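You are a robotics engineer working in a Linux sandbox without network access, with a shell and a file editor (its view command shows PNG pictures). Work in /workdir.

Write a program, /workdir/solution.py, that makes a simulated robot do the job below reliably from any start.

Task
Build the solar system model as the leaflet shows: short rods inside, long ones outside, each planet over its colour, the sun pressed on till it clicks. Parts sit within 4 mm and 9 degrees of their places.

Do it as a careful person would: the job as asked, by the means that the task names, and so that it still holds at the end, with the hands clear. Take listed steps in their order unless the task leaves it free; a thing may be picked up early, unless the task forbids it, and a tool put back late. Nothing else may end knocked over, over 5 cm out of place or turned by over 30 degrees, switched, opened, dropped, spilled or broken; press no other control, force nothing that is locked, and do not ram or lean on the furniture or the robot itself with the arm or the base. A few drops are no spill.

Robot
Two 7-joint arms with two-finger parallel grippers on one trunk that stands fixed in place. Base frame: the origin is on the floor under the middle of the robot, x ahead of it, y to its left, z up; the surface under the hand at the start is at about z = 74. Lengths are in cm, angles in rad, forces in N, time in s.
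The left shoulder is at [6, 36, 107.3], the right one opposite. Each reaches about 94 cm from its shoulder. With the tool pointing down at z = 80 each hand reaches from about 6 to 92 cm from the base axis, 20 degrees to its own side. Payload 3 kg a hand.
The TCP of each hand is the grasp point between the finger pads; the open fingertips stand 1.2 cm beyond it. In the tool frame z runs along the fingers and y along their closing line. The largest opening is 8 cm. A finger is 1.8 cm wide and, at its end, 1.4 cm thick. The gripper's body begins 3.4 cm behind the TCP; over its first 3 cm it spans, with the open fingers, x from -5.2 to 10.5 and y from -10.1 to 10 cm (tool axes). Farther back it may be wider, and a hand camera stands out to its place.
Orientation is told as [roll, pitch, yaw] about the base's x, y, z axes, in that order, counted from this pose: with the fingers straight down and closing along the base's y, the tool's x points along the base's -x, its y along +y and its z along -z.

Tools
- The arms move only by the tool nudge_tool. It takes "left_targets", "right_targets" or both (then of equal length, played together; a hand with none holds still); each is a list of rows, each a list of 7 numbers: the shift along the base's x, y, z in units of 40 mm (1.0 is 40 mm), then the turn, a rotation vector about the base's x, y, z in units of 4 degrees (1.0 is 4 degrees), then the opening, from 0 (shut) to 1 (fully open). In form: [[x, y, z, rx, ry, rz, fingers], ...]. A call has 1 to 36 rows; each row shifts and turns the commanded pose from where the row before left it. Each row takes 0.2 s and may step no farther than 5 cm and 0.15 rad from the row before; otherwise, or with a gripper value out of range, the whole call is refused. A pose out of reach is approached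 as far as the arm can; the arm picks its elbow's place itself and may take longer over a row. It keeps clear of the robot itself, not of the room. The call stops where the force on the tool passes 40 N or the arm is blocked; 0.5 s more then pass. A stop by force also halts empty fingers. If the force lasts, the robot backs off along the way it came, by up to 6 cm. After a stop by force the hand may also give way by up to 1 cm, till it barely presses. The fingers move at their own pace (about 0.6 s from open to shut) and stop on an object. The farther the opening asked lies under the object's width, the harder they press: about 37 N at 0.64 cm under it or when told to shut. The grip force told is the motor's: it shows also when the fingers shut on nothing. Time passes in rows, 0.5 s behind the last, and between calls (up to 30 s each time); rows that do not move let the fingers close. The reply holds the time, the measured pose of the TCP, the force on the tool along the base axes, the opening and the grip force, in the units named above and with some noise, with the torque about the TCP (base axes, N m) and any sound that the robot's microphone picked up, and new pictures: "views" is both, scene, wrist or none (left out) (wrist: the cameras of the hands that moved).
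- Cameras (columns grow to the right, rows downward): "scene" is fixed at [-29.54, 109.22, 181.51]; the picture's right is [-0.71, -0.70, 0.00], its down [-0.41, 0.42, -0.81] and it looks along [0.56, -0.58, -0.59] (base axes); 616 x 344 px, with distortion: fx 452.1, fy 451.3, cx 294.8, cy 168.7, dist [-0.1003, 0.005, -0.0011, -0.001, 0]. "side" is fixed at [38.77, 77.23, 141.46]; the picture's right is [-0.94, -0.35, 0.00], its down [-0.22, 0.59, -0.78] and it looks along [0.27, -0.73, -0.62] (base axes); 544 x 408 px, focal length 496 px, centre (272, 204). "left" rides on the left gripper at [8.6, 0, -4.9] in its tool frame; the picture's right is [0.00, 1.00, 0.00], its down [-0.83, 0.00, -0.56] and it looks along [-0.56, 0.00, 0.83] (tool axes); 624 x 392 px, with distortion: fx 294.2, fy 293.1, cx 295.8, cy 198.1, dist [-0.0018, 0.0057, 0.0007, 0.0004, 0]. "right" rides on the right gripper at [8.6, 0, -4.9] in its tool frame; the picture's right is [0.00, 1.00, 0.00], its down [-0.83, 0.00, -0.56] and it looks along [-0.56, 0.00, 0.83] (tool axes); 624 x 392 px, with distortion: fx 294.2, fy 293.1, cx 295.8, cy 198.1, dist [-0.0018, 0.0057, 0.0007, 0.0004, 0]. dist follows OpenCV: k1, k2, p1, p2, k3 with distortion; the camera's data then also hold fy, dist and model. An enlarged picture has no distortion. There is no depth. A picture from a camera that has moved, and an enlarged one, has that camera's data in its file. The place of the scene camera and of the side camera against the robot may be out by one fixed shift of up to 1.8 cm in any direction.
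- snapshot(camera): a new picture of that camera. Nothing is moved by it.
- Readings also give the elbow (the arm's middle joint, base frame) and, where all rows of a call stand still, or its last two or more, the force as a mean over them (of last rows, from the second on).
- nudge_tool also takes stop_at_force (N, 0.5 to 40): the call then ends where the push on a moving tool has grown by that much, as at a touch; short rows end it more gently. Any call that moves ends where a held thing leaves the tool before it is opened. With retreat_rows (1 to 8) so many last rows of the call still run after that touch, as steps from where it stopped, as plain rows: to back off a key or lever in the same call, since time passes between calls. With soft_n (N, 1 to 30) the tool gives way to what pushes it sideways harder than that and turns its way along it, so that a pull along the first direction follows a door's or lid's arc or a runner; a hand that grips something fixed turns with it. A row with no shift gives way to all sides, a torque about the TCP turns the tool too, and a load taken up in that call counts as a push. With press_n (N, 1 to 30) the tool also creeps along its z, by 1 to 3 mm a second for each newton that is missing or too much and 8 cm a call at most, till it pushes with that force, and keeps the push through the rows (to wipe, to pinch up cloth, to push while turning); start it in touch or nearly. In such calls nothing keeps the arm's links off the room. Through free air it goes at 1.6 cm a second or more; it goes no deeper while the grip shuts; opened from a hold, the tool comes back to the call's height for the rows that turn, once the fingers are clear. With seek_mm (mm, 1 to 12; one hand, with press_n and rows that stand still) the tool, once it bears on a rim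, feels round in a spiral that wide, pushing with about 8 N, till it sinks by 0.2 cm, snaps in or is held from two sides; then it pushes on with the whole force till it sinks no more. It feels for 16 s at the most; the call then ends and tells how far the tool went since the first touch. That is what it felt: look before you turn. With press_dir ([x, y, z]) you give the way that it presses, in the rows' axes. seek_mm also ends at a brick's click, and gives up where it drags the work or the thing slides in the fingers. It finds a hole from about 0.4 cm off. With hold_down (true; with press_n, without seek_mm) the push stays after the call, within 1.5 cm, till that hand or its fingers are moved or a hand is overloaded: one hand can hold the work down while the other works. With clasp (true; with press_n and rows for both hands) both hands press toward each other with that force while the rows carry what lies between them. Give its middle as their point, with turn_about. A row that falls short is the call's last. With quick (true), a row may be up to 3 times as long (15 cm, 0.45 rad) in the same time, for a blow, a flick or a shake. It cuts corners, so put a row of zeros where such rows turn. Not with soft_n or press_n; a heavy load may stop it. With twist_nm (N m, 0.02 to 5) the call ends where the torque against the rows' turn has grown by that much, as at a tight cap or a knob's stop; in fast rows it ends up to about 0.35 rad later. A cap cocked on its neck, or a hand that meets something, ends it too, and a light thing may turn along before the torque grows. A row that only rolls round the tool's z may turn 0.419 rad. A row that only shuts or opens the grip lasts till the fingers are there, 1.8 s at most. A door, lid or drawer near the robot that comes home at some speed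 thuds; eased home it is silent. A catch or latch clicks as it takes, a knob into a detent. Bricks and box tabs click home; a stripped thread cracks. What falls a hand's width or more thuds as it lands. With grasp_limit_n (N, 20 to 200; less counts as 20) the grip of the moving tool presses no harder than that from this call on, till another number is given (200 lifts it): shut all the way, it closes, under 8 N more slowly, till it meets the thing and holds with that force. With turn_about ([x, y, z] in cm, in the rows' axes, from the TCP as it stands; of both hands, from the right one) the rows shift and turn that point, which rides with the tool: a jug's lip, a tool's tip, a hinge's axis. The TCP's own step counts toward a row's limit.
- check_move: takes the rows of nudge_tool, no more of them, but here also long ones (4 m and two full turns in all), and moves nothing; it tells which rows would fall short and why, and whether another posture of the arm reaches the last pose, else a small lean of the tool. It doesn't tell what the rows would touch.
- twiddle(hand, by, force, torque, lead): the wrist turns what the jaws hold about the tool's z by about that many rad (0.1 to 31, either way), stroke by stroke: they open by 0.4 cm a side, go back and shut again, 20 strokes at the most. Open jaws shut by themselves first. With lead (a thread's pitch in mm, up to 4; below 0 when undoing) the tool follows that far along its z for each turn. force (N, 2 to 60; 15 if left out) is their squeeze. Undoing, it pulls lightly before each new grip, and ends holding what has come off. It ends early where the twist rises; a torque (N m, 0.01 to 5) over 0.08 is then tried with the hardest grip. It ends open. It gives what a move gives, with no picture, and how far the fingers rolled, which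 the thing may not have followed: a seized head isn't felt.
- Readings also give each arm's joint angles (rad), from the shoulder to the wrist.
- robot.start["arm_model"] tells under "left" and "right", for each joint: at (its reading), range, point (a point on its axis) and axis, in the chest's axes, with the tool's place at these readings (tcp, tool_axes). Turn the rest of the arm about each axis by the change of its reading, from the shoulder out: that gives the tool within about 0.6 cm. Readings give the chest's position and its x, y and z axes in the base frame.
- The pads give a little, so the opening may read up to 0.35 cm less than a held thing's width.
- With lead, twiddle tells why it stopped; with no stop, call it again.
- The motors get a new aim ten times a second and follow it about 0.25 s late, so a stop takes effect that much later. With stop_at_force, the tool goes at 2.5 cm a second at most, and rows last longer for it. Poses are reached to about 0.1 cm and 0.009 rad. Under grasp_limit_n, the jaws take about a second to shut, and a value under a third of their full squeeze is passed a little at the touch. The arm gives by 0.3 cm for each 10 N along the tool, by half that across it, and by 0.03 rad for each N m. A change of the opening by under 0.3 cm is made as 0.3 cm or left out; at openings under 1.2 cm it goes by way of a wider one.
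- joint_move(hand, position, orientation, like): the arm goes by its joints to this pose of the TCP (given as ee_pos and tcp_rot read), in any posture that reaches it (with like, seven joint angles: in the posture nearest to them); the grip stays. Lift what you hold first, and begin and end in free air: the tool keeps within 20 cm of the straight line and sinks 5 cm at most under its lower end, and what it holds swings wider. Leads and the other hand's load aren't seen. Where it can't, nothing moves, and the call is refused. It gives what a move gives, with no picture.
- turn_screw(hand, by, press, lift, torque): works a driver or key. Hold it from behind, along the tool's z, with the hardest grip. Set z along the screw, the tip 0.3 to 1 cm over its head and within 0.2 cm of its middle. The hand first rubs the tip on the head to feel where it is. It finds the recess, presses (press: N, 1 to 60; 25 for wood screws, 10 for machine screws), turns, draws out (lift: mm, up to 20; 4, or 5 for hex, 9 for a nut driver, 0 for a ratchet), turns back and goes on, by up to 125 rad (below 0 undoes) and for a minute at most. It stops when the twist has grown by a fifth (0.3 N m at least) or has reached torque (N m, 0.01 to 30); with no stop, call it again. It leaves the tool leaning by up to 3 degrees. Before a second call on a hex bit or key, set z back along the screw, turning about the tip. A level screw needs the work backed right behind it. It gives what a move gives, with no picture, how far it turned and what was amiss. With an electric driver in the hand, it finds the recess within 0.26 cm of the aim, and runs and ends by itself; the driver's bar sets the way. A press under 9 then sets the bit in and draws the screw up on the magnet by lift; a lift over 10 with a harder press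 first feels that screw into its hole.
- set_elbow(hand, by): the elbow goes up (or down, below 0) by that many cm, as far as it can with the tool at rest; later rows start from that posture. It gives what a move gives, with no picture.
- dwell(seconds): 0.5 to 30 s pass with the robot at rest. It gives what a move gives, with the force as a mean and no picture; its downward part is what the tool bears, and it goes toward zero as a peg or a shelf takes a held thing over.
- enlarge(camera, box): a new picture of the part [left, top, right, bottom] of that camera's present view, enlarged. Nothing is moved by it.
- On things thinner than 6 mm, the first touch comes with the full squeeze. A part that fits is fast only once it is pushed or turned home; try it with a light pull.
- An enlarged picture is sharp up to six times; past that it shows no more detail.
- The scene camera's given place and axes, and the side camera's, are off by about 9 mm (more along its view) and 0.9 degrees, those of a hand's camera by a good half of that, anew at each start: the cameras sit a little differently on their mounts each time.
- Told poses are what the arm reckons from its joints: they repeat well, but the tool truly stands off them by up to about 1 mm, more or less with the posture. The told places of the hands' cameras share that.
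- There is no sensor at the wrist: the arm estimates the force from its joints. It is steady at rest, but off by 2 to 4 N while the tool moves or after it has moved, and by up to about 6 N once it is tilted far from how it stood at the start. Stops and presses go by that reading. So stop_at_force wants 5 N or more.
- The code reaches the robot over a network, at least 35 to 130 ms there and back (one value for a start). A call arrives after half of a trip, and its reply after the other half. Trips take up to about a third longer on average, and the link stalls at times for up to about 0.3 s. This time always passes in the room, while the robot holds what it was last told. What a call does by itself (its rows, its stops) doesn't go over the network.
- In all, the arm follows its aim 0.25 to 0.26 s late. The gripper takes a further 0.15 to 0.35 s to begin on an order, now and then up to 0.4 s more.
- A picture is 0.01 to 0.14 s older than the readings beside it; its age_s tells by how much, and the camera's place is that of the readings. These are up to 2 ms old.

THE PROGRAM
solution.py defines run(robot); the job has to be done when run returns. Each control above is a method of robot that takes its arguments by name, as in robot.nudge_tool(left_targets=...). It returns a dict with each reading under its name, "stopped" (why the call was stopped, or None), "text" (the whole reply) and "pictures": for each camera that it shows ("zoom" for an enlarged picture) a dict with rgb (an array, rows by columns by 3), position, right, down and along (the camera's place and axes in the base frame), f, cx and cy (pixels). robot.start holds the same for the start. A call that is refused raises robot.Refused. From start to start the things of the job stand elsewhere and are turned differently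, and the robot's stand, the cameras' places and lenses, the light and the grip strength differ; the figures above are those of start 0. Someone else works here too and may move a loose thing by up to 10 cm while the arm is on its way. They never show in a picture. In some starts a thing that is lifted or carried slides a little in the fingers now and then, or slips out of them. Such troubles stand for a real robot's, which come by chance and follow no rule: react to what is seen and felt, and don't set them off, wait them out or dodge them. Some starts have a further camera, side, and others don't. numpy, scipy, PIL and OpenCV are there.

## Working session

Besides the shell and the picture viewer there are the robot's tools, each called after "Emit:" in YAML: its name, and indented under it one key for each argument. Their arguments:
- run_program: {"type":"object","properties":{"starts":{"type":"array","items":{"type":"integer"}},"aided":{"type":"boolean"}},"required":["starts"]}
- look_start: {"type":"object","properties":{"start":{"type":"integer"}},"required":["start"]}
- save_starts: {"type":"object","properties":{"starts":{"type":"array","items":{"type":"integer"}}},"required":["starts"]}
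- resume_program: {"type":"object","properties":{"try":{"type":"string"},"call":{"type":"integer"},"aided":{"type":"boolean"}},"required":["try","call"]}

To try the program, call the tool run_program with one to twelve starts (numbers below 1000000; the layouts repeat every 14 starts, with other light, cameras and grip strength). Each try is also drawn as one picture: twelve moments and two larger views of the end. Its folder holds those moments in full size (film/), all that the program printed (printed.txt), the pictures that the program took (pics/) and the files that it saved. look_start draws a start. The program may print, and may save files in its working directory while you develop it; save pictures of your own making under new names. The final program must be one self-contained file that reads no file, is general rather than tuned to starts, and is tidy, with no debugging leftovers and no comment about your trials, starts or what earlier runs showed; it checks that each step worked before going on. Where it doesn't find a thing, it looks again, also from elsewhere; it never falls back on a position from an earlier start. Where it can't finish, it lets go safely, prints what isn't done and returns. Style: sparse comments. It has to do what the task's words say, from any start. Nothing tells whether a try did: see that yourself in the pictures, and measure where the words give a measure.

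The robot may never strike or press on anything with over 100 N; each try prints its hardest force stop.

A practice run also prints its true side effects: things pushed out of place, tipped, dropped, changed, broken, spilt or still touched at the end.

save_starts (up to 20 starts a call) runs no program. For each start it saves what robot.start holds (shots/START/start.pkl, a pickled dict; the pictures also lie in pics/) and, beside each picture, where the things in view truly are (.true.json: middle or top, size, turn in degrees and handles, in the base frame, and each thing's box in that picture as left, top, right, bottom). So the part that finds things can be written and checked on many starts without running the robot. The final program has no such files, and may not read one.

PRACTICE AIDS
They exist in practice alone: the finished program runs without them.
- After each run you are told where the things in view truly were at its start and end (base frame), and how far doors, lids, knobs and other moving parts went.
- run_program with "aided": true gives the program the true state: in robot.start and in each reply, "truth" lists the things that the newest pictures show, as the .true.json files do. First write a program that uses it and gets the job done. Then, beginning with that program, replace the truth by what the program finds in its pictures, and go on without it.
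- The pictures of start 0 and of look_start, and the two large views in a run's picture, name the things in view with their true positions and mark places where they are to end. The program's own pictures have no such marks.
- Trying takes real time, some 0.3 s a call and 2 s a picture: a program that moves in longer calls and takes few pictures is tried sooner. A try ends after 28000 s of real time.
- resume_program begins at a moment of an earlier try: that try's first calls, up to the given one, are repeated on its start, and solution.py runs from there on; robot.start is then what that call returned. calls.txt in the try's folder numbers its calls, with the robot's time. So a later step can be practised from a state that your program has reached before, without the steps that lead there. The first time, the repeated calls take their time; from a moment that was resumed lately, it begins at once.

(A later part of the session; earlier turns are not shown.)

```bash
cd /workdir && cat src/a_head.py src/b_arm.py src/c_shot.py src/d_fit.py
```

```text
"""Builds the solar system model in the leaflet's order: sun, short rods, inner planets, long rods, outer planets."""
from contextlib import suppress
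from dataclasses import dataclass, field, replace

import cv2
import numpy as np
from scipy.optimize import least_squares
from scipy.spatial.transform import Rotation

UP = np.array([0.0, 0.0, 1.0])

TABLE_Z = 74.0

# The kit, in cm. Heights on the base count from its printed plate.
BASE_R, BASE_H, MAT_H = 15.0, 1.8, 0.6
ORBITS = np.array([5.2, 6.4, 7.6, 8.8, 10.1, 11.3, 12.5, 13.7])
SOCKET_TURNS = np.radians(180 + 137.5 * np.arange(8))
SOCKET_H, SOCKET_R, SPOT_R = 1.5, 0.78, 1.27
POST_H, POST_R, PIN_H = 5.5, 0.9, 2.0
ROD_R, SHORT, LONG = 0.4, 5.5, 9.0
HOLDER_H, HOLDER_R, RIM_R = 2.0, 1.1, 0.55
PEG_H, PEG_R = 0.6, 0.42
RING_R, RING_DROP = 2.9, 0.55

# The middle of the grooves in the finger pads, in the tool frame.
POCKET = np.array([0.0, 0.0, 0.33])
# How much wider than a part the fingers open to take it and to let it go.
GAPE, LOOSE = 0.9, 0.6


class Trouble(Exception):
    """A step did not work."""


def unit(v):
    v = np.asarray(v, float)
    return v / np.maximum(np.linalg.norm(v, axis=-1, keepdims=True), 1e-9)


def dist(a, b=0.0):
    return np.linalg.norm(np.asarray(a, float) - b, axis=-1)


def angle(a, b):
    return np.degrees(np.arccos(np.clip((unit(a) * unit(b)).sum(-1), -1, 1)))


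def turn(vec):
    return Rotation.from_rotvec(vec).as_matrix()


def turn_of(matrix):
    return Rotation.from_matrix(matrix).as_rotvec()


def about(axis, a):
    """Rotation matrices about the x, y or z axis (0, 1, 2) for an array of angles."""
    a = np.asarray(a, float)
    i, j = (axis + 1) % 3, (axis + 2) % 3
    m = np.zeros(a.shape + (3, 3))
    m[..., axis, axis] = 1
    m[..., i, i] = m[..., j, j] = np.cos(a)
    m[..., j, i] = np.sin(a)
    m[..., i, j] = -np.sin(a)
    return m


def swing(a, b):
    """The shortest turn from direction a to direction b, as a rotation vector."""
    axis = np.cross(a, b)
    if dist(axis) < 1e-6:
        axis = across(a)[0]
    return unit(axis) * np.radians(angle(a, b))


def across(v):
    """Two unit vectors square to v and to each other."""
    v = unit(v)
    a = unit(np.cross(v, np.where(np.abs(v[..., 2:]) < 0.9, UP, [1.0, 0, 0])))
    return a, np.cross(v, a)


def attitude(heading, lean):
    """Tool axes with the camera on the side of heading and the fingers leaning that way (degrees)."""
    return about(2, np.radians(heading)) @ about(1, -np.radians(lean)) @ np.diag([1.0, -1, -1])


def ring(n):
    a = np.arange(n) * 2 * np.pi / n
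    return np.stack([np.cos(a), np.sin(a), 0 * a], -1)


def globe(n):
    """Evenly spread directions."""
    z, a = np.linspace(1, -1, n), np.arange(n) * np.pi * (3 - np.sqrt(5))
    return np.c_[np.sqrt(1 - z * z) * np.cos(a), np.sqrt(1 - z * z) * np.sin(a), z]


def around(axes, n):
    """For each axis, n directions square to it."""
    a, b = (v[..., None, :] for v in across(axes))
    return ring(n)[:, :1] * a + ring(n)[:, 1:2] * b


def span_of(half, step):
    return np.arange(-int(half / step + 1e-6), int(half / step + 1e-6) + 1) * step


def grid(*axes):
    return np.stack(np.meshgrid(*axes, indexing="ij"), -1).reshape(-1, len(axes))


def chain(a, b, radius):
    """Balls (x, y, z, r) that fill a bar from a to b."""
    points = np.linspace(a, b, int(dist(a, b) / (1.2 * radius)) + 2)
    return np.c_[points, np.full(len(points), radius)]


# ---------------------------------------------------------------- the gripper's shape

def gripper_boxes(width):
    """Middles, half sizes and axes of boxes that hold the gripper, in the tool frame."""
    w = width / 2
    boxes = [((0, 0, -4.7), (2.2, 10.3, 1.4), 0), ((0, 0, -8.5), (3.1, 10.3, 2.5), 0),
             ((-4.05, 0, -6.1), (1.15, 1.6, 1.8), 0), ((8.75, 0, -6.5), (1.3, 1.4, 1.3), -34),
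             ((5.2, 0, -8.45), (2.7, 0.6, 0.6), -22), ((0, 0, -17), (4.5, 4.5, 6), 0)]
    for s in (1, -1):
        boxes += [((0, s * (w + 0.7), 0.1), (0.9, 0.7, 1.1), 0), ((0, s * (w + 1.4), -1.6), (1.0, 0.7, 0.6), 0),
                  ((0, s * (w + 1.5), -2.8), (1.05, 1.2, 0.6), 0)]
    middles, halves, tilts = (np.array(column, float) for column in zip(*boxes))
    return middles, halves, about(1, np.radians(tilts))


def gripper_points(width, per_edge=2):
    middles, halves, axes = gripper_boxes(width)
    lattice = grid(*[np.linspace(-1, 1, per_edge)] * 3)
    return (middles[:, None] + np.einsum("bij,bkj->bki", axes, halves[:, None] * lattice)).reshape(-1, 3)


def gripper_gap(points, width):
    """Distance of points (tool frame) from the gripper."""
    gap = np.full(points.shape[:-1], np.inf)
    for middle, half, axes in zip(*gripper_boxes(width)):
        gap = np.minimum(gap, dist(np.maximum(np.abs((points - middle) @ axes) - half, 0)))
    return gap


# ---------------------------------------------------------------- one arm

class Arm:
    UPPER, FORE, ELBOW, WRIST, TOOL = 31.6, 38.4, 8.25, 8.8, 20.7

    def __init__(self, robot, side):
        self.robot, self.side = robot, side
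        self.sign = -1 if side == "left" else 1
        start = robot.start
        model = start["arm_model"][side]
        self.shoulder = np.array(start["chest position"]) + np.array(model["point"][0]) @ np.array(start["chest axes"])
        self.low, self.high = np.array(model["range"]).T
        self.held = self.hold = self.grip = self.skin = None
        self.heard_click = False
        self.read(start)
        self.aim = (self.pos, self.rot)
        self.opening = 8.0
        self.home = (np.array([62.0, -60.0 * self.sign, 97.0]), attitude(-25 * self.sign, 25))
        self.lens = start["pictures"][side]
        pos, rot = told_pose(self.lens)
        self.mount = (self.rot.T @ (pos - self.pos), self.rot.T @ rot)
        self.fix, self.mat, self.offset = np.zeros(6), None, np.zeros(3)

    def read(self, reply):
        side = self.side
        self.pos = np.array(reply[side + "_ee_pos"], float)
        self.rot = Rotation.from_euler("xyz", reply[side + "_tcp_rot"]).as_matrix() @ np.diag([-1.0, 1, -1])
        self.joints = np.array(reply[side + "_joint angles"], float)
        self.force = np.array(reply[side + "_wrist_force"], float)
        self.width = reply[side + "_gripper_width"]
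        if self.held:
            self.held.pos, self.held.axis = self.pos + self.rot @ self.hold[0], self.rot @ self.hold[1]

    def keep(self, pos, axis):
        """Notes how the held part sits in the fingers."""
        self.held.pos, self.held.axis, self.hold = pos, axis, ((pos - self.pos) @ self.rot, axis @ self.rot)

    def bear(self, part, pos, grip):
        """The fingers have shut on the part and drawn it to their middle."""
        self.held, self.grip, self.heard_click = part, grip, False
        self.keep(pos - self.rot[:, 1] * ((pos + grip * part.axis - self.pos) @ self.rot[:, 1]), part.axis)
        self.skin = part.skin and (part.skin[0] @ self.rot, part.skin[1])

    def posture(self, pos, rot):
        """For each pose: the strain of the easiest posture (inf if there is none), its joint angles and its wrist."""
        pos, rot = np.reshape(pos, (-1, 3)), np.reshape(rot, (-1, 3, 3))
        q7 = np.linspace(self.low[6] + 0.08, self.high[6] - 0.08, 80)
        frame = rot[:, None] @ about(2, -self.sign * q7)
        span = pos[:, None] - frame @ np.array([-self.WRIST, 0, self.TOOL]) - self.shoulder
        a, b, length = np.hypot(self.ELBOW, self.UPPER), np.hypot(self.ELBOW, self.FORE), dist(span)
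        straight = np.arctan2(self.ELBOW, self.UPPER) + np.arctan2(self.ELBOW, self.FORE)
        q4 = straight + np.arccos(np.clip((length ** 2 - a * a - b * b) / (2 * a * b), -1, 1))
        vx = self.ELBOW * (np.cos(q4) - 1) - self.UPPER * np.sin(q4)
        vz = self.ELBOW * np.sin(q4) + self.UPPER * np.cos(q4) + self.FORE
        local = np.einsum("nmij,nmi->nmj", frame, span)
        sine = -local[..., 1] / vx
        q5 = np.arcsin(np.clip(sine, -1, 1))
        q5 = np.stack([q5, np.copysign(np.pi, q5) - q5])
        q6 = (np.arctan2(vx * np.cos(q5), vz) - np.arctan2(local[..., 0], local[..., 2]) + 2) % (2 * np.pi) - 2
        upper = frame @ about(1, -q6) @ about(2, -q5) @ about(1, -q4)
        line = unit(span)
        swivel = angle(np.cross(upper[..., 2], line), np.cross(UP, line))
        slack = a + b - length
        margin = np.minimum(np.minimum(q6 - self.low[5], self.high[5] - q6), self.high[3] - q4)
        strain = ((swivel / 40) ** 2 + (q5 / 1.8) ** 2 + 0.5 / np.maximum(slack, 0.01) + 0.06 / np.maximum(margin, 0.01)
                  + 0.06 / np.minimum(q7 - self.low[6], self.high[6] - q7))
        # An upright upper arm lets the shoulder wind up.
        strain = strain + (np.maximum(0.25 - (upper[..., 2] * unit(span * [1, 1, 0])).sum(-1), 0) / 0.15) ** 2
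        strain = np.where((np.abs(sine) < 1) & (slack > 0.35) & (margin > 0.08) & (swivel < 60) & (np.abs(q5) < 2.6),
                          strain, np.inf)
        n = np.arange(len(pos))
        branch, k = np.divmod(strain.transpose(1, 0, 2).reshape(len(pos), -1).argmin(1), len(q7))
        top = upper[branch, n, k]
        joints = np.c_[np.arctan2(top[:, 1, 2], top[:, 0, 2]), np.arccos(top[:, 2, 2]), np.arctan2(top[:, 2, 1], -top[:, 2, 0]),
                       q4[n, k], q5[branch, n, k], q6[branch, n, k], q7[k]]
        return strain[branch, n, k], joints * [self.sign, 1, self.sign, 1, self.sign, 1, 1], self.shoulder + span[n, k]

    def strain(self, pos, rot):
        return self.posture(pos, rot)[0]

    def path(self, poses, step=2.6, begin=None):
        """Eased straight legs through the poses; each winds the wrist the way that its last joint allows."""
        (p0, r0), q0 = (self.aim, self.joints[6]) if begin is None else (begin, self.posture(*begin)[1][0, 6])
        legs = []
        for p1, r1 in poses:
            tip = swing(r0[:, 2], r1[:, 2])
            twist = turn_of((turn(tip) @ r0).T @ r1)[2]
            if dist(tip) + abs(twist) > 0.05:
                strain, joints, _ = self.posture(p1, r1)
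                if np.isfinite(strain[0]):
                    q1 = joints[0, 6]
                    twist += 2 * np.pi * np.round((self.sign * (q1 - q0) - twist) / (2 * np.pi))
                    q0 = q1
            least = max(dist(p1, p0) / step, np.hypot(dist(tip), twist) / 0.125, 1)
            n = int(np.ceil(least)) + (2 if least > 1.5 else 0)
            pace = np.minimum(np.minimum(np.arange(n) + 1, n - np.arange(n)) / 2.0, 1)
            s = np.cumsum(pace)[:, None] / pace.sum()
            legs.append((p0 + s * (p1 - p0), turn(s * tip) @ r0 @ about(2, s[:, 0] * twist)))
            p0, r0 = np.asarray(p1, float), r1
        return legs

    def rows(self, positions, rotations):
        shifts = np.diff(np.r_[[self.aim[0]], positions], axis=0) / 4
        before = np.r_[[self.aim[1]], rotations[:-1]]
        turns = np.degrees(turn_of(rotations @ before.transpose(0, 2, 1))) / 4
        return np.c_[shifts, turns, np.full(len(shifts), self.opening / 8)].tolist()

    def can_follow(self, legs):
        positions, rotations = (np.concatenate(part) for part in zip(*legs))
        ends = np.cumsum([len(leg[0]) for leg in legs]) - 1
        keep = np.union1d(ends, np.linspace(0, ends[-1], 36 - len(ends)).astype(int))
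        try:
            reply = self.robot.check_move(**{self.side + "_targets": self.rows(positions[keep], rotations[keep])})
        except self.robot.Refused:
            return False
        return "every row is in reach" in reply["text"]

    def call(self, rows, **options):
        reply = self.robot.nudge_tool(**{self.side + "_targets": rows}, **options)
        self.read(reply)
        self.heard_click |= any(line.startswith("heard") and ("snap" in line or "click" in line) for line in reply["text"].split("\n"))
        return reply

    def follow(self, legs, free=True, **options):
        """Runs the legs and comes to rest. Gives the last reply."""
        positions, rotations = (np.concatenate(part) for part in zip(*legs))
        positions, rotations = np.r_[positions, [positions[-1]] * 2], np.r_[rotations, [rotations[-1]] * 2]
        ends = list(np.cumsum([len(leg[0]) for leg in legs])[:-1]) + [len(positions)]
        done = 0
        while done < len(positions):
            end = max([e for e in ends if done < e <= done + 36], default=done + min(36, (len(positions) - done) // 2))
            reply = self.call(self.rows(positions[done:end], rotations[done:end]), **options)
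            self.aim, done = (positions[end - 1], rotations[end - 1]), end
            if reply["stopped"]:
                self.aim = (self.pos, self.rot)
                return reply
        if free:
            # The arm stops a little off its aim, at random; a lasting offset means that the aim is elsewhere.
            shift, tip = self.pos - self.aim[0], turn_of(self.rot @ self.aim[1].T)
            self.aim = (self.aim[0] + shift * (1 if dist(shift) > 0.25 else 0.3),
                        turn(tip * (1 if dist(tip) > 0.025 else 0.3)) @ self.aim[1])
        return reply

    def move(self, pos, rot=None, step=2.6, **options):
        return self.follow(self.path([(np.asarray(pos, float), self.aim[1] if rot is None else rot)], step), **options)

    def shift(self, by, **options):
        return self.move(self.aim[0] + by, **options)

    def unwind(self):
        """Goes home by its joints, into the easiest posture there."""
        pos, rot = self.home
        turned = Rotation.from_matrix(rot @ np.diag([-1.0, 1, -1])).as_euler("xyz")
        self.read(self.robot.joint_move(hand=self.side, position=pos.tolist(), orientation=turned.tolist(),
                                        like=self.posture(pos, rot)[1][0].tolist()))
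        self.aim = self.home

    def fingers(self, opening):
        self.opening = float(np.clip(opening, 0, 8))
        return self.call([[0] * 6 + [self.opening / 8]] * 2)

    def look(self, at=None, radius=None):
        """A picture of the hand's camera; with a place given, enlarged to a ball of that radius around it."""
        box = None
        if at is not None:
            wide = Shot(self, self.lens, True)
            rows, cols = self.lens["rgb"].shape[:2]
            half = np.clip(1.1 * wide.fx * radius / max(wide.local(at)[2], 1), rows / 10, rows / 2)
            half = np.array([half * cols / rows, half])
            middle = np.clip(wide.project(at), half, np.array([cols, rows]) - half)
            box = np.r_[np.ceil(middle - half), np.floor(middle + half)].astype(int).tolist()
        if box is None:
            return Shot(self, self.robot.snapshot(camera=self.side)["pictures"][self.side])
        return Shot(self, self.robot.enlarge(camera=self.side, box=box)["pictures"]["zoom"])

    def chart(self, at=None, radius=None):
        """The same, in the frame of the table's map, which each arm reckons a little off."""
        shot = self.look(None if at is None else at + self.offset, radius)
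        shot.pos, shot.tool = shot.pos - self.offset, (self.pos - self.offset, self.rot)
        return shot


# ---------------------------------------------------------------- pictures

def told_pose(picture):
    u, _, vt = np.linalg.svd(np.array([picture["right"], picture["down"], picture["along"]], float).T)
    return np.array(picture["position"], float), u @ vt


class Shot:
    """A hand camera's picture without distortion, with the tool's pose and the corrected camera pose."""

    def __init__(self, arm, picture, lens_only=False):
        self.fx, self.cx, self.cy = picture["f"], picture["cx"], picture["cy"]
        self.fy = picture.get("fy", self.fx)
        self.tool, self.mount, self.width, self.mat, self.slopes = (arm.pos, arm.rot), arm.mount, arm.width, arm.mat, None
        self.grain = np.sqrt(self.fx / arm.lens["f"])
        self.correct(arm.fix)
        if not lens_only:
            self.rgb = np.ascontiguousarray(picture["rgb"], np.float32)
            if picture.get("dist") is not None:
                lens = np.array([[self.fx, 0, self.cx], [0, self.fy, self.cy], [0, 0, 1]])
                maps = cv2.initUndistortRectifyMap(lens, np.array(picture["dist"], float), None, lens,
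                                                   self.rgb.shape[1::-1], cv2.CV_32FC1)
                self.rgb = cv2.remap(self.rgb, *maps, cv2.INTER_CUBIC, borderMode=cv2.BORDER_REPLICATE)
            self.soft = cv2.GaussianBlur(self.rgb, (0, 0), 0.8 * self.grain)

    def correct(self, fix):
        pos, rot = self.tool
        self.fix = fix
        self.pos = pos + rot @ (self.mount[0] + fix[:3])
        self.rot = rot @ self.mount[1] @ turn(fix[3:])
        return self

    def to_tool(self, points):
        return (points - self.tool[0]) @ self.tool[1]

    def from_tool(self, points):
        return self.tool[0] + points @ self.tool[1].T

    def local(self, points):
        return (points - self.pos) @ self.rot

    def project(self, points):
        p = self.local(points)
        depth = np.maximum(p[..., 2], 0.1)
        return np.stack([self.cx + self.fx * p[..., 0] / depth, self.cy + self.fy * p[..., 1] / depth], -1)

    def ray(self, uv):
        x, y = (uv[..., 0] - self.cx) / self.fx, (uv[..., 1] - self.cy) / self.fy
        return unit(np.stack([x, y, np.ones_like(x)], -1) @ self.rot.T)

    def on_level(self, uv, z):
        ray = self.ray(uv)
        return self.pos + ray * ((z - self.pos[2]) / np.minimum(ray[..., 2:], -1e-3))

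    def inside(self, uv, border=2):
        rows, cols = self.rgb.shape[:2]
        return (uv[..., 0] > border) & (uv[..., 0] < cols - 1 - border) & (uv[..., 1] > border) & (uv[..., 1] < rows - 1 - border)

    def pixels(self, uv, image=None):
        image = self.soft if image is None else image
        flat = np.asarray(uv, np.float32).reshape(-1, 2)
        padded = np.r_[flat, np.zeros((-len(flat) % 1024, 2), np.float32)].reshape(-1, 1024, 2)
        values = cv2.remap(image, padded, None, cv2.INTER_LINEAR, borderMode=cv2.BORDER_REPLICATE)
        return values.reshape((-1,) + image.shape[2:])[:len(flat)].reshape(uv.shape[:-1] + image.shape[2:])

    def colours(self, points, image=None):
        return self.pixels(self.project(points), image)


# ---------------------------------------------------------------- fitting shapes to edges

def any_edge(profile):
    return dist(profile[:, 2:], profile[:, :-2]) / (0.012 * profile[:, 1:-1].sum(-1) + 2.0)


def dark_edge(profile):
    grey = np.log(np.maximum(profile.sum(-1), 0) + 30)
    return 13 * np.maximum(grey[:, 2:] - grey[:, :-2], 0)


def line_on_navy(profile):
    grey = profile.sum(-1)
    side = np.pad(grey, ((0, 0), (5, 5)), mode="edge")
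    navy = np.median(profile[..., 2] - 1.02 * profile[..., 0], axis=1) > 0
    return (np.maximum(grey - np.maximum(side[:, :-10], side[:, 10:]), 0) * navy[:, None])[:, 1:-1] / 5


@dataclass
class Edge:
    """Points on an outline, the outline's direction there and the way out of the shape."""
    points: np.ndarray
    along: np.ndarray
    outward: np.ndarray
    response: object = any_edge
    in_front: bool = False


# The outlines take one pose or an array of them.

def circle(centre, radius, n, axis=UP):
    out = around(axis + 0 * centre, n)
    return Edge(centre[..., None, :] + radius * out, np.cross(axis[..., None, :], out), out)


def ball_outline(shot, centre, radius, n=48):
    way = centre - shot.pos
    near = np.minimum((radius / dist(way)) ** 2, 0.9)[..., None]
    return circle(centre - near * way, radius * np.sqrt(1 - near[..., None]), n, unit(way))


def rod_outline(shot, foot, axis, begin, length, n=12):
    """The sides of a rod from begin cm over its foot on, its top, and its foot's end if that lies bare."""
    foot, axis = (v[..., None, :] for v in np.broadcast_arrays(foot, axis))
    way = foot - shot.pos
    way = way - axis * (way * axis).sum(-1, keepdims=True)
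    near = np.minimum((ROD_R / np.maximum(dist(way), 1e-6)) ** 2, 1)[..., None]
    side = unit(np.cross(axis, way))
    out = np.repeat([1, -1], n)[:, None] * side
    t = np.tile(np.linspace(begin + 0.15, length - 0.15, n), 2)[:, None]
    edges = [Edge(foot + t * axis - near * way + ROD_R * np.sqrt(1 - near) * out, axis + 0 * out, out)]
    for t, sign in ((length - 0.07, 1), (0.07, -1))[:1 if begin else 2]:
        end = foot + t * axis
        facing = sign * ((shot.pos - end) * axis).sum(-1, keepdims=True) > 0
        a = np.linspace(0.15, np.pi - 0.15, n)[:, None]
        a = np.where(facing, 2 * a, -a)
        out = np.cos(a) * side + np.sin(a) * unit(way)
        edges.append(Edge(end + ROD_R * out, np.cross(axis, out), out))
    return edges


def holder_outline(foot, n=24):
    return [circle(foot + HOLDER_H * UP, radius, k) for radius, k in ((HOLDER_R - 0.02, n), (RIM_R - 0.02, n // 2))]


def hidden(shot, points, balls=()):
    """Whether the camera's own fingers or one of the balls (x, y, z, r) lie before the points."""
    eye = shot.to_tool(shot.pos)
    way = shot.to_tool(points) - eye
    way = np.where(np.abs(way) < 1e-6, 1e-6, way)
    covered = np.zeros(points.shape[:-1], bool)
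    middles, halves, _ = gripper_boxes(shot.width)
    for middle, half in zip(middles[6:], halves[6:] + 0.08):
        a, b = (middle - half - eye) / way, (middle + half - eye) / way
        near, far = np.minimum(a, b).max(-1), np.maximum(a, b).min(-1)
        covered |= (near < far) & (near < 1) & (far > 0)
    if len(balls):
        reach = balls[:, :3] - shot.pos
        along = unit(points - shot.pos) @ reach.T
        covered |= ((dist(reach) ** 2 - along ** 2 < balls[:, 3] ** 2) & (along > 0)
                    & (along < dist(points, shot.pos)[..., None])).any(-1)
    return covered


def agreement(shot, edges):
    """How well the picture's edges run along the outline, from -1 to 1."""
    if shot.slopes is None:
        logs = cv2.GaussianBlur(np.log(np.maximum(shot.soft, 0) + 20), (0, 0), 0.5 * shot.grain) * shot.grain
        gx, gy = (cv2.Sobel(logs, -1, *order, scale=1 / 8) for order in ((1, 0), (0, 1)))
        xx, yy, xy = (gx * gx).sum(-1), (gy * gy).sum(-1), (gx * gy).sum(-1)
        shot.slopes = np.stack([yy - xx, -2 * xy], -1) / (xx + yy + 0.018 ** 2)[..., None]
    points, along = (np.concatenate([getattr(e, name) for e in edges], -2) for name in ("points", "along"))
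    uv = shot.project(points)
    tx, ty = np.moveaxis(unit(shot.project(points + 0.02 * along) - uv), -1, 0)
    slopes, seen = shot.pixels(uv, shot.slopes), shot.inside(uv)
    value = slopes[..., 0] * (tx * tx - ty * ty) + 2 * slopes[..., 1] * tx * ty
    return (value * seen).sum(-1) / np.maximum(seen.sum(-1), 0.7 * seen.shape[-1])


def trace(shot, edge, span, balls):
    """Seeks the picture's edge across the outline. Gives places, normals, weights and what is in view."""
    uv = shot.project(edge.points)
    tangent = unit(shot.project(edge.points + 0.01 * edge.along) - uv)
    normal = tangent[:, ::-1] * [1, -1]
    normal *= np.sign(((shot.project(edge.points + 0.01 * edge.outward) - uv) * normal).sum(-1, keepdims=True))
    steps = np.arange(-span - 3, span + 3.01, 0.5)
    line = uv[:, None] + shot.grain * steps[:, None] * normal[:, None]
    strength = edge.response(sum(shot.pixels(line + k * shot.grain * tangent[:, None]) for k in (-1, 0, 1)) / 3)
    steps = steps[1:-1]
    k = (strength * np.exp(-0.7 * (steps / span) ** 2) * (np.abs(steps) <= span)).argmax(1).clip(1, len(steps) - 2)
    a, b, c = (strength[np.arange(len(k)), k + j] for j in (-1, 0, 1))
    seen = shot.inside(uv, 3) & (edge.in_front or ~hidden(shot, edge.points, balls))
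    peak = (b >= a) & (b >= c) & seen
    offset = steps[k] + 0.25 * (a - c) / np.minimum(a - 2 * b + c, -1e-6) * peak
    return uv + shot.grain * offset[:, None] * normal, normal / shot.grain, peak * np.clip(b - 0.5, 0, 1), seen


def fit_edges(shots, outline, start, spread, spans, balls=()):
    """Fits x so that the edges outline(x, shot) lie on the pictures' edges. Gives x and the share that then does."""
    x, start, share = np.array(start, float), np.array(start, float), 0.0
    for span in spans:
        marks = [[np.concatenate(part) for part in zip(*(trace(shot, e, span, balls) for e in outline(x, shot)))]
                 for shot in shots]
        weight, seen = (np.concatenate([mark[i] for mark in marks]) for i in (2, 3))

        def misses(y):
            points = [np.concatenate([e.points for e in outline(y, shot)]) for shot in shots]
            return np.concatenate([((shot.project(p) - mark[0]) * mark[1]).sum(-1)
                                   for shot, p, mark in zip(shots, points, marks)])

        def cost(y):
            miss = misses(y) / max(0.25 * span, 0.5)
            return np.r_[np.sign(miss) * np.sqrt(weight * np.log1p(miss ** 2)), (y - start) / spread]

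        x = least_squares(cost, x, x_scale=spread, max_nfev=10, ftol=1e-4).x
        share = (weight * (np.abs(misses(x)) < max(0.8, 0.4 * span))).sum() / max(seen.sum(), 16)
    return x, share


# ---------------------------------------------------------------- the camera's mount, from the finger pads

def pad_outline(shot):
    front, top, heel, back = 0.88, 1.05, -0.45, shot.width / 2 + 0.88
    inner, t = shot.width / 2 + 0.15, np.linspace(0.08, 0.92, 12)[:, None]
    points, along, outward = [], [], []
    for mirror in np.array([[1, 1, 1], [1, -1, 1]]):
        for a, b, out in np.array([((front, back, heel), (front, back, top), (0, 1, 0)),
                                   ((front, back - 0.06, heel), (-front, back - 0.06, heel), (0, 1, 0)),
                                   ((front, inner, top), (front, back, top), (0, 0, 1)),
                                   ((-front, inner, heel + 0.05), (-front, back - 0.1, heel + 0.05), (-1, 0, 0))]) * mirror:
            points.append(a + t * (b - a))
            along.append(0 * t + unit(b - a))
            outward.append(0 * t + out)
    points, along, outward = (np.concatenate(part) @ shot.tool[1].T for part in (points, along, outward))
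    return Edge(shot.tool[0] + points, along, outward, dark_edge, True)


def mount_from_pads(shot):
    pads = pad_outline(shot.correct(np.zeros(6)))
    shifts = grid(*[np.arange(-1.5, 1.51, 0.1)] * 3)
    grey = np.log(np.maximum(shot.soft.sum(-1), 0) + 30)
    moved, out = pads.points[::2] - (shifts @ shot.tool[1].T)[:, None], 0.1 * pads.outward[::2]
    contrast = shot.colours(moved + out, grey) - shot.colours(moved - out, grey)
    start = np.r_[shifts[contrast.clip(-0.3, 0.9).mean(1).argmax()], 0, 0, 0]
    return fit_edges([shot], lambda x, s: [pad_outline(s.correct(x))], start, [0.5] * 3 + [0.006] * 3, (4, 2.5, 1.5))[0]
```

```bash
cd /workdir && cat src/e_base.py src/f_parts.py src/g_find.py
```

```text
# ---------------------------------------------------------------- the base: x, y, z of its plate, and its turn

def sockets(base):
    a = SOCKET_TURNS + base[3]
    return base[:3] + np.c_[ORBITS * np.cos(a), ORBITS * np.sin(a), 0 * a]


def with_base(point, old, new):
    """Where a point of the base lies if the base is at new instead of old."""
    return new[:3] + about(2, new[3] - old[3]) @ (point - old[:3])


def base_balls(base):
    return np.concatenate([chain(base[:3], base[:3] + (POST_H + PIN_H - 0.6) * UP, POST_R)]
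                          + [chain(s + 0.3 * UP, s + (SOCKET_H - 0.5) * UP, SOCKET_R + 0.05) for s in sockets(base)])


def base_outline(base):
    out, few = ring(72), np.tile(ring(16), (8, 1))
    lines = base[:3] + ((ORBITS - 0.025)[:, None, None] * out).reshape(-1, 3)
    out = np.tile(out, (8, 1))
    return [Edge(lines, np.cross(UP, out), out, line_on_navy),
            Edge(np.repeat(sockets(base), 16, 0) + SPOT_R * few, np.cross(UP, few), few)]


def fit_base(shot, base, balls=(), spans=(4, 2, 1.5)):
    balls = np.r_[base_balls(base), np.reshape(balls, (-1, 4))]
    return fit_edges([shot], lambda x, s: base_outline(x), base, [0.5, 0.5, 0.4, 0.02], spans, balls)


def find_base(shot, level):
    """Finds the navy disc, then its orbit lines, then the turn of its coloured spots."""
    blue = np.clip(8 * np.log((shot.soft[..., 2] + 5) / (shot.soft[..., 0] + 5)) - 0.5, -1, 1)

    def mean(image, points):
        uv = shot.project(points)
        return (shot.pixels(uv, image) * shot.inside(uv)).mean(-1)

    around = np.arange(-30, 30.1, 0.6)
    centres = grid(shot.pos[0] + around, shot.pos[1] + around, [level])[:, None]
    centre = centres[(2 * mean(blue, centres + np.r_[ring(40) * 14.2, ring(20) * 9.5])
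                      - mean(blue, centres + ring(40) * 16.5)).argmax(), 0]
    grey = shot.soft.sum(-1)
    ridge = np.clip(grey - cv2.GaussianBlur(grey, (0, 0), 2.0), -8, 8) * (blue > 0)
    lines = (ORBITS[:, None, None] * ring(24)).reshape(-1, 3)
    slide = (centre - shot.pos) / (centre - shot.pos)[2]
    steps = grid(*[np.arange(-1.6, 1.61, 0.12)] * 2, np.arange(-2.5, 2.51, 0.5))
    centres = (centre + steps * [1, 1, 0] + steps[:, 2:] * slide)[:, None]
    centre = centres[mean(ridge, centres + lines).argmax(), 0]
    bases = [np.r_[centre, a] for a in np.radians(np.arange(-180, 180))]
    spots = np.array([(sockets(b)[:, None] + np.r_[1.05 * ring(8), 0.6 * ring(8) + SOCKET_H * UP]).reshape(-1, 3) for b in bases])
    navy = np.median(shot.colours(centre + 10.7 * ring(60)), 0)
    marked = np.minimum(dist(np.log((shot.soft + 15) / (navy + 15))), 0.6)
    return fit_base(shot, bases[mean(marked, spots).argmax()])


def calibrate(shots, bases):
    """The camera's true place on its hand: the pads fix it near by, the level plate fixes its tilt."""
    def outline(x, shot):
        k = 6 + 4 * shots.index(shot)
        return [pad_outline(shot.correct(x[:6]))] + base_outline(x[k:k + 4])

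    start = np.r_[shots[0].fix, np.ravel(bases)]
    spread = np.r_[[0.5] * 3, [0.01] * 3, [1, 1, 1, 0.03] * len(shots)]
    x, _ = fit_edges(shots, outline, start, spread, (2.5, 1.5, 1.5), base_balls(bases[0]))
    return x[:6], x[6:].reshape(-1, 4)


# ---------------------------------------------------------------- the parts and the table

@dataclass(eq=False)
class Part:
    """A rod or a ball. Its foot (lower end, or the flat with the hole) lies drop cm from its middle, against axis."""
    name: str
    radius: float
    drop: float
    tint: tuple = None
    depth: float = SOCKET_H
    pos: np.ndarray = None
    axis: np.ndarray = None
    spot: object = None
    inspected: bool = False
    true_axis: bool = True
    doubtful: bool = False
    last: np.ndarray = None
    skin: tuple = None

    @property
    def is_rod(self):
        return self.tint is None

    @property
    def foot(self):
        return self.pos - self.drop * self.axis

    @property
    def width(self):
        return 2 * (RING_R if self.name == "Saturn" else self.radius)

    @property
    def tilt(self):
        return angle(self.axis, UP)

    @property
    def grip(self):
        """How far up the axis from the middle the fingers take it."""
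        return self.drop - 0.8 if self.is_rod else -RING_DROP if self.name == "Saturn" else 0.0

    def lose(self):
        self.pos, self.spot, self.last, self.inspected = None, None, self.pos, False

    def balls(self, pos=None, axis=None):
        pos, axis = (self.pos, self.axis) if pos is None else (pos, axis)
        if self.is_rod:
            return chain(pos - (self.drop - 0.3) * axis, pos + (self.drop - 0.3) * axis, ROD_R + 0.05)
        body = np.r_[pos, self.radius][None]
        if self.name == "Saturn":
            return np.r_[body, np.c_[circle(pos - RING_DROP * axis, RING_R - 0.45, 20, axis).points, np.full(20, 0.5)]]
        return body


@dataclass(eq=False)
class Spot:
    """Where a part can rest: a socket, holder, rod or pin with its top's middle, or a flat place."""
    kind: str
    top: np.ndarray
    index: int = None
    emptied: bool = False
    axis: np.ndarray = field(default_factory=UP.copy)

    @property
    def on_base(self):
        return self.kind in ("socket", "rod", "pin")

    def nests(self, part):
        """A ball lies in the mouth of a socket or holder at any tilt."""
        return self.kind in ("socket", "holder") and not part.is_rod

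    def depth(self, part):
        return 0.0 if self.nests(part) else {"socket": SOCKET_H, "holder": HOLDER_H, "flat": 0.0}.get(self.kind, part.depth)

    def seat(self, part):
        """The part's middle when it rests here."""
        if self.axis[2] == 0:
            return self.top + UP * part.radius
        return self.top + UP * (np.sqrt(part.radius ** 2 - RIM_R ** 2) if self.nests(part) else part.drop - self.depth(part))


BANDED = ("Jupiter", "Saturn", "Uranus", "Neptune")
LEVEL_WAYS = ring(144)[:72]


def kit():
    """The sun, the planets and the rods. A tint is log(red/green), log(blue/green) and log(green), each against the mat's."""
    return [Part("the sun", 2.895, 2.7, (0.3, -0.9, -0.05), PIN_H),
            Part("Mercury", 1.095, 0.8, (-0.2, 0.33, -0.2), 1.25), Part("Venus", 1.44, 1.25, (-0.08, -0.34, 0.15), 1.65),
            Part("Earth", 1.585, 1.4, (-0.88, 0.59, -0.17), 1.8), Part("Mars", 1.23, 1.05, (0.72, 0.1, -0.9), 1.45),
            Part("Jupiter", 2.555, 2.4, (0.055, 0.0, -0.05), 2.0), Part("Saturn", 1.995, 1.8, (-0.08, 0.0, 0.25), 2.0),
            Part("Uranus", 1.845, 1.65, (-0.88, 0.34, 0.15), 2.0), Part("Neptune", 1.74, 1.55, (-0.48, 1.18, -0.72), 2.0),
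            *(Part(name, ROD_R, length / 2) for name, length in [("a short rod", SHORT)] * 4 + [("a long rod", LONG)] * 4)]


def tint_of(rgb):
    r, g, b = np.moveaxis(np.log(np.maximum(rgb, 0) + 10), -1, 0)
    return np.stack([r - g, b - g, g], -1)


def mat_tint(shot, base):
    points = base[:3] - BASE_H * UP + np.r_[ring(90) * (BASE_R + 3), ring(90) * (BASE_R + 6)]
    tints = tint_of(shot.colours(points[shot.inside(shot.project(points))]))
    warmth = tints[:, 0] - tints[:, 1]
    return np.median(tints[warmth > np.percentile(warmth, 85) - 0.12], 0)


class Table:
    """What is known of the work place."""
    STEP = 0.2

    def __init__(self, base, shots):
        self.base, self.parts, self.holders, self.pegs = base, kit(), [], np.zeros((0, 4))
        self.pin = Spot("pin", base[:3] + (POST_H + PIN_H) * UP)
        self.sockets = [Spot("socket", foot + SOCKET_H * UP, k) for k, foot in enumerate(sockets(base))]
        self.rods = [Spot("rod", foot + (SHORT if k < 4 else LONG) * UP, k) for k, foot in enumerate(sockets(base))]
        self.level = base[2] - BASE_H - MAT_H
        self.corner = base[:2] - [32, 66]
        self.shape = (int(52 / self.STEP), int(132 / self.STEP))
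        self.cells = self.corner + self.STEP * grid(*map(np.arange, self.shape))
        points = np.c_[self.cells, np.full(len(self.cells), self.level + MAT_H)]
        votes = 10.0 * (dist(self.cells, base[:2]) < BASE_R + 1)
        for shot in shots:
            off = dist(tint_of(shot.colours(points))[:, :2], shot.mat[:2])
            votes += np.where(off < 0.17, 1, -1) * (shot.inside(shot.project(points)) & ~hidden(shot, points))
        mat, box = (votes > 0).astype(np.uint8).reshape(self.shape), np.ones((41, 41), np.uint8)
        self.mat = cv2.morphologyEx(cv2.morphologyEx(mat, cv2.MORPH_CLOSE, box), cv2.MORPH_OPEN, box)

    def ground(self, points):
        cell = np.clip(np.round((points[..., :2] - self.corner) / self.STEP).astype(int), 0, np.subtract(self.shape, 1))
        return np.where(dist(points[..., :2], self.base[:2]) < BASE_R, self.base[2],
                        self.level + MAT_H * self.mat[cell[..., 0], cell[..., 1]])

    def balls(self, without=None):
        """All that stands on the table, as balls."""
        holders = [chain(h.top - 0.9 * UP, h.top - 1.5 * UP, HOLDER_R + 0.15) for h in self.holders]
        parts = [p.balls() for p in self.parts if p is not without and p.pos is not None]
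        return np.concatenate([base_balls(self.base), self.pegs] + holders + parts)

    def load(self):
        """All that may hide the base's print."""
        return self.balls()[len(base_balls(self.base)):] + [0, 0, 0, 0.1]

    def free_view(self, target, radius, aside, part=None):
        """A way from the target to an eye that sees it at a slant, with nothing between."""
        ways = 19 * UP + aside * ring(12)
        return ways[(ways[:, 0] + 30 * screened(target + ways, target, radius, self.balls(part))).argmin()]

    def goal_of(self, ball):
        return ([self.pin] + self.rods)[self.parts.index(ball)]

    def unclaimed(self, margin, without=None):
        """The cells that are clear of what is known to stand there."""
        balls = self.balls(without)
        free = np.ones(self.shape, np.uint8)
        for ball in balls[(balls[:, 2] - balls[:, 3] < self.base[2] + 0.5) & (balls[:, 3] != PEG_R)]:
            middle = np.round((ball[:2] - self.corner) / self.STEP).astype(int)
            cv2.circle(free, middle[::-1].tolist(), int((ball[3] + margin) / self.STEP), 0, -1)
        return free.ravel() > 0

    def part_at(self, spot):
        return next((p for p in self.parts if p.spot is spot), None)

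    def move_base(self, base):
        for spot in [self.pin] + self.sockets + self.rods:
            spot.top = with_base(spot.top, self.base, base)
        for part in self.parts:
            if part.spot and part.spot.on_base:
                part.pos = with_base(part.pos, self.base, base)
        self.base = base

    def flat_spots(self, part, near, count, axis=UP):
        """Free places well inside the mat or the plate, the nearest first."""
        cells = grid(*(c + np.arange(0, n * self.STEP, 1.5) for c, n in zip(self.corner, self.shape)))
        ground, own = self.ground(cells), np.outer(np.linspace(-1, 1, 5), part.drop * axis[:2])
        even = (self.ground(cells[:, None, None] + own[:, None] + 3.0 * ring(12)[:, :2]) == ground[:, None, None]).all((1, 2))
        points = np.c_[cells, ground][even & (ground > self.level) & (cells[:, 0] < self.base[0] + 6)]
        balls = self.balls(part)
        free = (dist(points[:, None, None, :2] + own[:, None], balls[:, :2]) - balls[:, 3]).min((1, 2)) - part.width / 2
        cost = dist(points[:, :2], near[:2]) + 60 / np.maximum(free, 0.01) + 1e3 * (free < 1.5)
        spots = []
        while len(spots) < count and cost.min() < 1e3:
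            spots.append(Spot("flat", points[cost.argmin()], axis=axis))
            cost += 1e3 * (dist(points, spots[-1].top) < 6)
        return spots


# ---------------------------------------------------------------- finding things on the table

def tint_match(shot, part, centres):
    """From 0 to 1. The worse half of the face does not count on a small ball, since its hole may show."""
    disc = 0.82 * np.sqrt(np.linspace(0.02, 1, 32))[:, None] * ring(32)[np.arange(32) * 13 % 32, :2]
    face = disc @ np.stack(across(centres - shot.pos), 1)
    colours = shot.colours(centres[:, None] + part.radius * face)

    def misfit(rgb):
        off = tint_of(rgb) - shot.mat - part.tint
        return (dist(off[..., :2]) / (0.05 + 0.16 * dist(part.tint[:2]))) ** 2 + (off[..., 2] / 0.35) ** 2

    best = misfit(colours.mean(1))
    if part.radius < 1.8:
        best = np.minimum(best, np.sort(misfit(colours), 1)[:, :16].mean(1) + 0.5)
    return np.exp(-0.25 * best)


def ball_score(shot, part, centres):
    rim = tint_of(shot.colours(centres[:, None] + 0.75 * part.radius * ring(3)))[..., :2] - shot.mat[:2]
    likely = dist(rim, part.tint[:2]).min(1) < 0.15 + 0.4 * dist(part.tint[:2])
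    score = np.zeros(len(centres))
    if likely.any():
        score[likely] = tint_match(shot, part, centres[likely])
    likely = score > 0.3
    if likely.any():
        score[likely] *= agreement(shot, [ball_outline(shot, centres[likely], part.radius, 20)])
    return score * likely


def woody(shot, points):
    return np.exp(-(dist(tint_of(shot.colours(points).mean(-2))[..., :2], shot.mat[:2]) / 0.2) ** 4)


def holder_score(shot, feet):
    return agreement(shot, holder_outline(feet, 14)) * woody(shot, feet[:, None] + HOLDER_H * UP + 0.8 * ring(6))


def peg_score(shot, feet):
    top = feet + PEG_H * UP
    glint = np.log(shot.colours(top).sum(-1) + 30) - np.log(shot.colours(circle(top, 0.6, 8).points).sum(-1).mean(-1) + 30)
    return agreement(shot, [circle(top, 0.36, 8)]) * woody(shot, top[:, None]) * (glint > 0.03)


def peaks(table, shots, height, score, allowed, count=1, apart=2.0):
    """The best places on the table for score(shot, points), as a mean over the pictures that show them."""
    points = np.c_[table.cells, table.ground(table.cells) + height]
    total, weight = np.zeros(len(points)), np.full(len(points), 0.12)
    for shot in shots:
        steep = -unit(points - shot.pos)[:, 2]
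        index = np.flatnonzero(allowed & (steep > 0.7) & shot.inside(shot.project(points), 10))
        index = index[~hidden(shot, points[index])]
        if len(index):
            value = np.zeros(len(points), np.float32)
            value[index] = score(shot, points[index])
            total[index] += steep[index] ** 3 * cv2.dilate(value.reshape(table.shape), np.ones((3, 3))).ravel()[index]
            weight[index] += steep[index] ** 3
    total = cv2.GaussianBlur((total / weight).reshape(table.shape), (0, 0), 0.7).ravel()
    found = []
    for _ in range(count):
        best = total.argmax()
        found.append((total[best], points[best]))
        total = total * (dist(table.cells, table.cells[best]) > apart)
    return found


def measure_holder(shot, foot):
    feet = foot + grid(span_of(0.7, 0.04), span_of(0.7, 0.04), [0])
    score = agreement(shot, holder_outline(feet))
    return feet[score.argmax()], score.max()


def standing_rod(shot, foot):
    """The length of the rod that stands at foot, or 0."""
    feet = foot + grid(span_of(0.3, 0.05), span_of(0.3, 0.05), [0])
    short, long = (rod_score(shot, feet, UP, length - 3.0, length).max() for length in (SHORT, LONG))
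    return 0 if max(short, long) < 0.4 else LONG if long > 0.75 * short else SHORT


def uncovered(shot, balls):
    """A mask of the picture that is 0 where one of the balls shows."""
    clear = np.ones(shot.rgb.shape[:2], np.float32)
    for ball in balls[shot.local(balls[:, :3])[:, 2] > 3]:
        cv2.fillConvexPoly(clear, shot.project(ball_outline(shot, ball[:3], ball[3], 20).points).astype(np.int32), 0)
    return clear


def bar_score(shot, clear, middles, steps, ways):
    """For each middle, level way and step along it: whether a wooden bar stands out from both sides, and whether that shows."""
    warm, ridges, shown = shot.soft[..., 0] - shot.soft[..., 2], [], []
    for way in ways:
        points, side = middles[:, None] + steps[:, None] * way, 0.6 * np.cross(UP, way)
        bar, a, b = (shot.colours(points + k * side, warm) for k in (0, 1, -1))
        ridges.append(np.clip((bar - np.maximum(a, b)) / (0.15 * np.abs(bar) + 5), -0.5, 1))
        shown.append(shot.colours(points, clear))
    return np.stack(ridges, 1) * np.stack(shown, 1), np.stack(shown, 1)


def lying_score(table, shot, part, middles):
    """For each middle and each of LEVEL_WAYS, how well a rod that ends there on both sides shows."""
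    clear = uncovered(shot, table.balls(part) + [0, 0, 0, 0.3])
    score = np.zeros((len(middles), len(LEVEL_WAYS)), np.float32)
    likely = bar_score(shot, clear, middles, span_of(1.6, 0.8), LEVEL_WAYS[::4])[0].mean(-1).max(1) > 0.35
    if likely.any():
        steps = np.r_[np.linspace(0.25 - part.drop, part.drop - 0.25, 12), part.drop + 0.4, -part.drop - 0.4]
        bars, shown = bar_score(shot, clear, middles[likely], steps, LEVEL_WAYS)
        score[likely] = bars[..., :-2].sum(-1) / (0.7 * shown[..., :-2].sum(-1) + 3.6) - 0.4 * np.maximum(bars[..., -2:], 0).sum(-1)
    # The strip of mat along the base's wall looks like a rod, too.
    out = (middles - table.base[:3]) * [1, 1, 0]
    return score * ((np.abs(dist(out) - BASE_R - 0.2)[:, None] > 1.5) | (np.abs(unit(out) @ LEVEL_WAYS.T) > 0.4))


def loose_poses(table, shot, part):
    """Where the part may be in this picture, as (score, middle, axis), the likeliest first."""
    known, free = table.balls(part) * [1, 1, 1, 1.1], table.unclaimed(0.6 * part.radius, part)

    def best(height, score):
        return peaks(table, [shot], height, lambda s, c: score(c) * ~hidden(s, c, known), free, 2, part.drop + 1)

    if part.is_rod:
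        lying = peaks(table, [shot], ROD_R, lambda s, c: lying_score(table, s, part, c).max(1), np.ones_like(free), 2, part.drop + 1)
        found = [(score, pos, LEVEL_WAYS[lying_score(table, shot, part, pos + grid(*[span_of(0.2, 0.1)] * 2, [0])).max(0).argmax()])
                 for score, pos in lying]
        found += [(score, pos, UP) for score, pos in
                  best(part.drop, lambda c: woody(shot, c[:, None]) * rod_score(shot, c - part.drop * UP, UP, 0, 2 * part.drop))]
    else:
        found = [(score - 0.05 * over, pos, UP) for over in (0.05, 1.8)
                 for score, pos in best(part.drop + over, lambda c: ball_score(shot, part, c))]
    return sorted((f for f in found if f[0] > 0.35), key=lambda f: -f[0])
```

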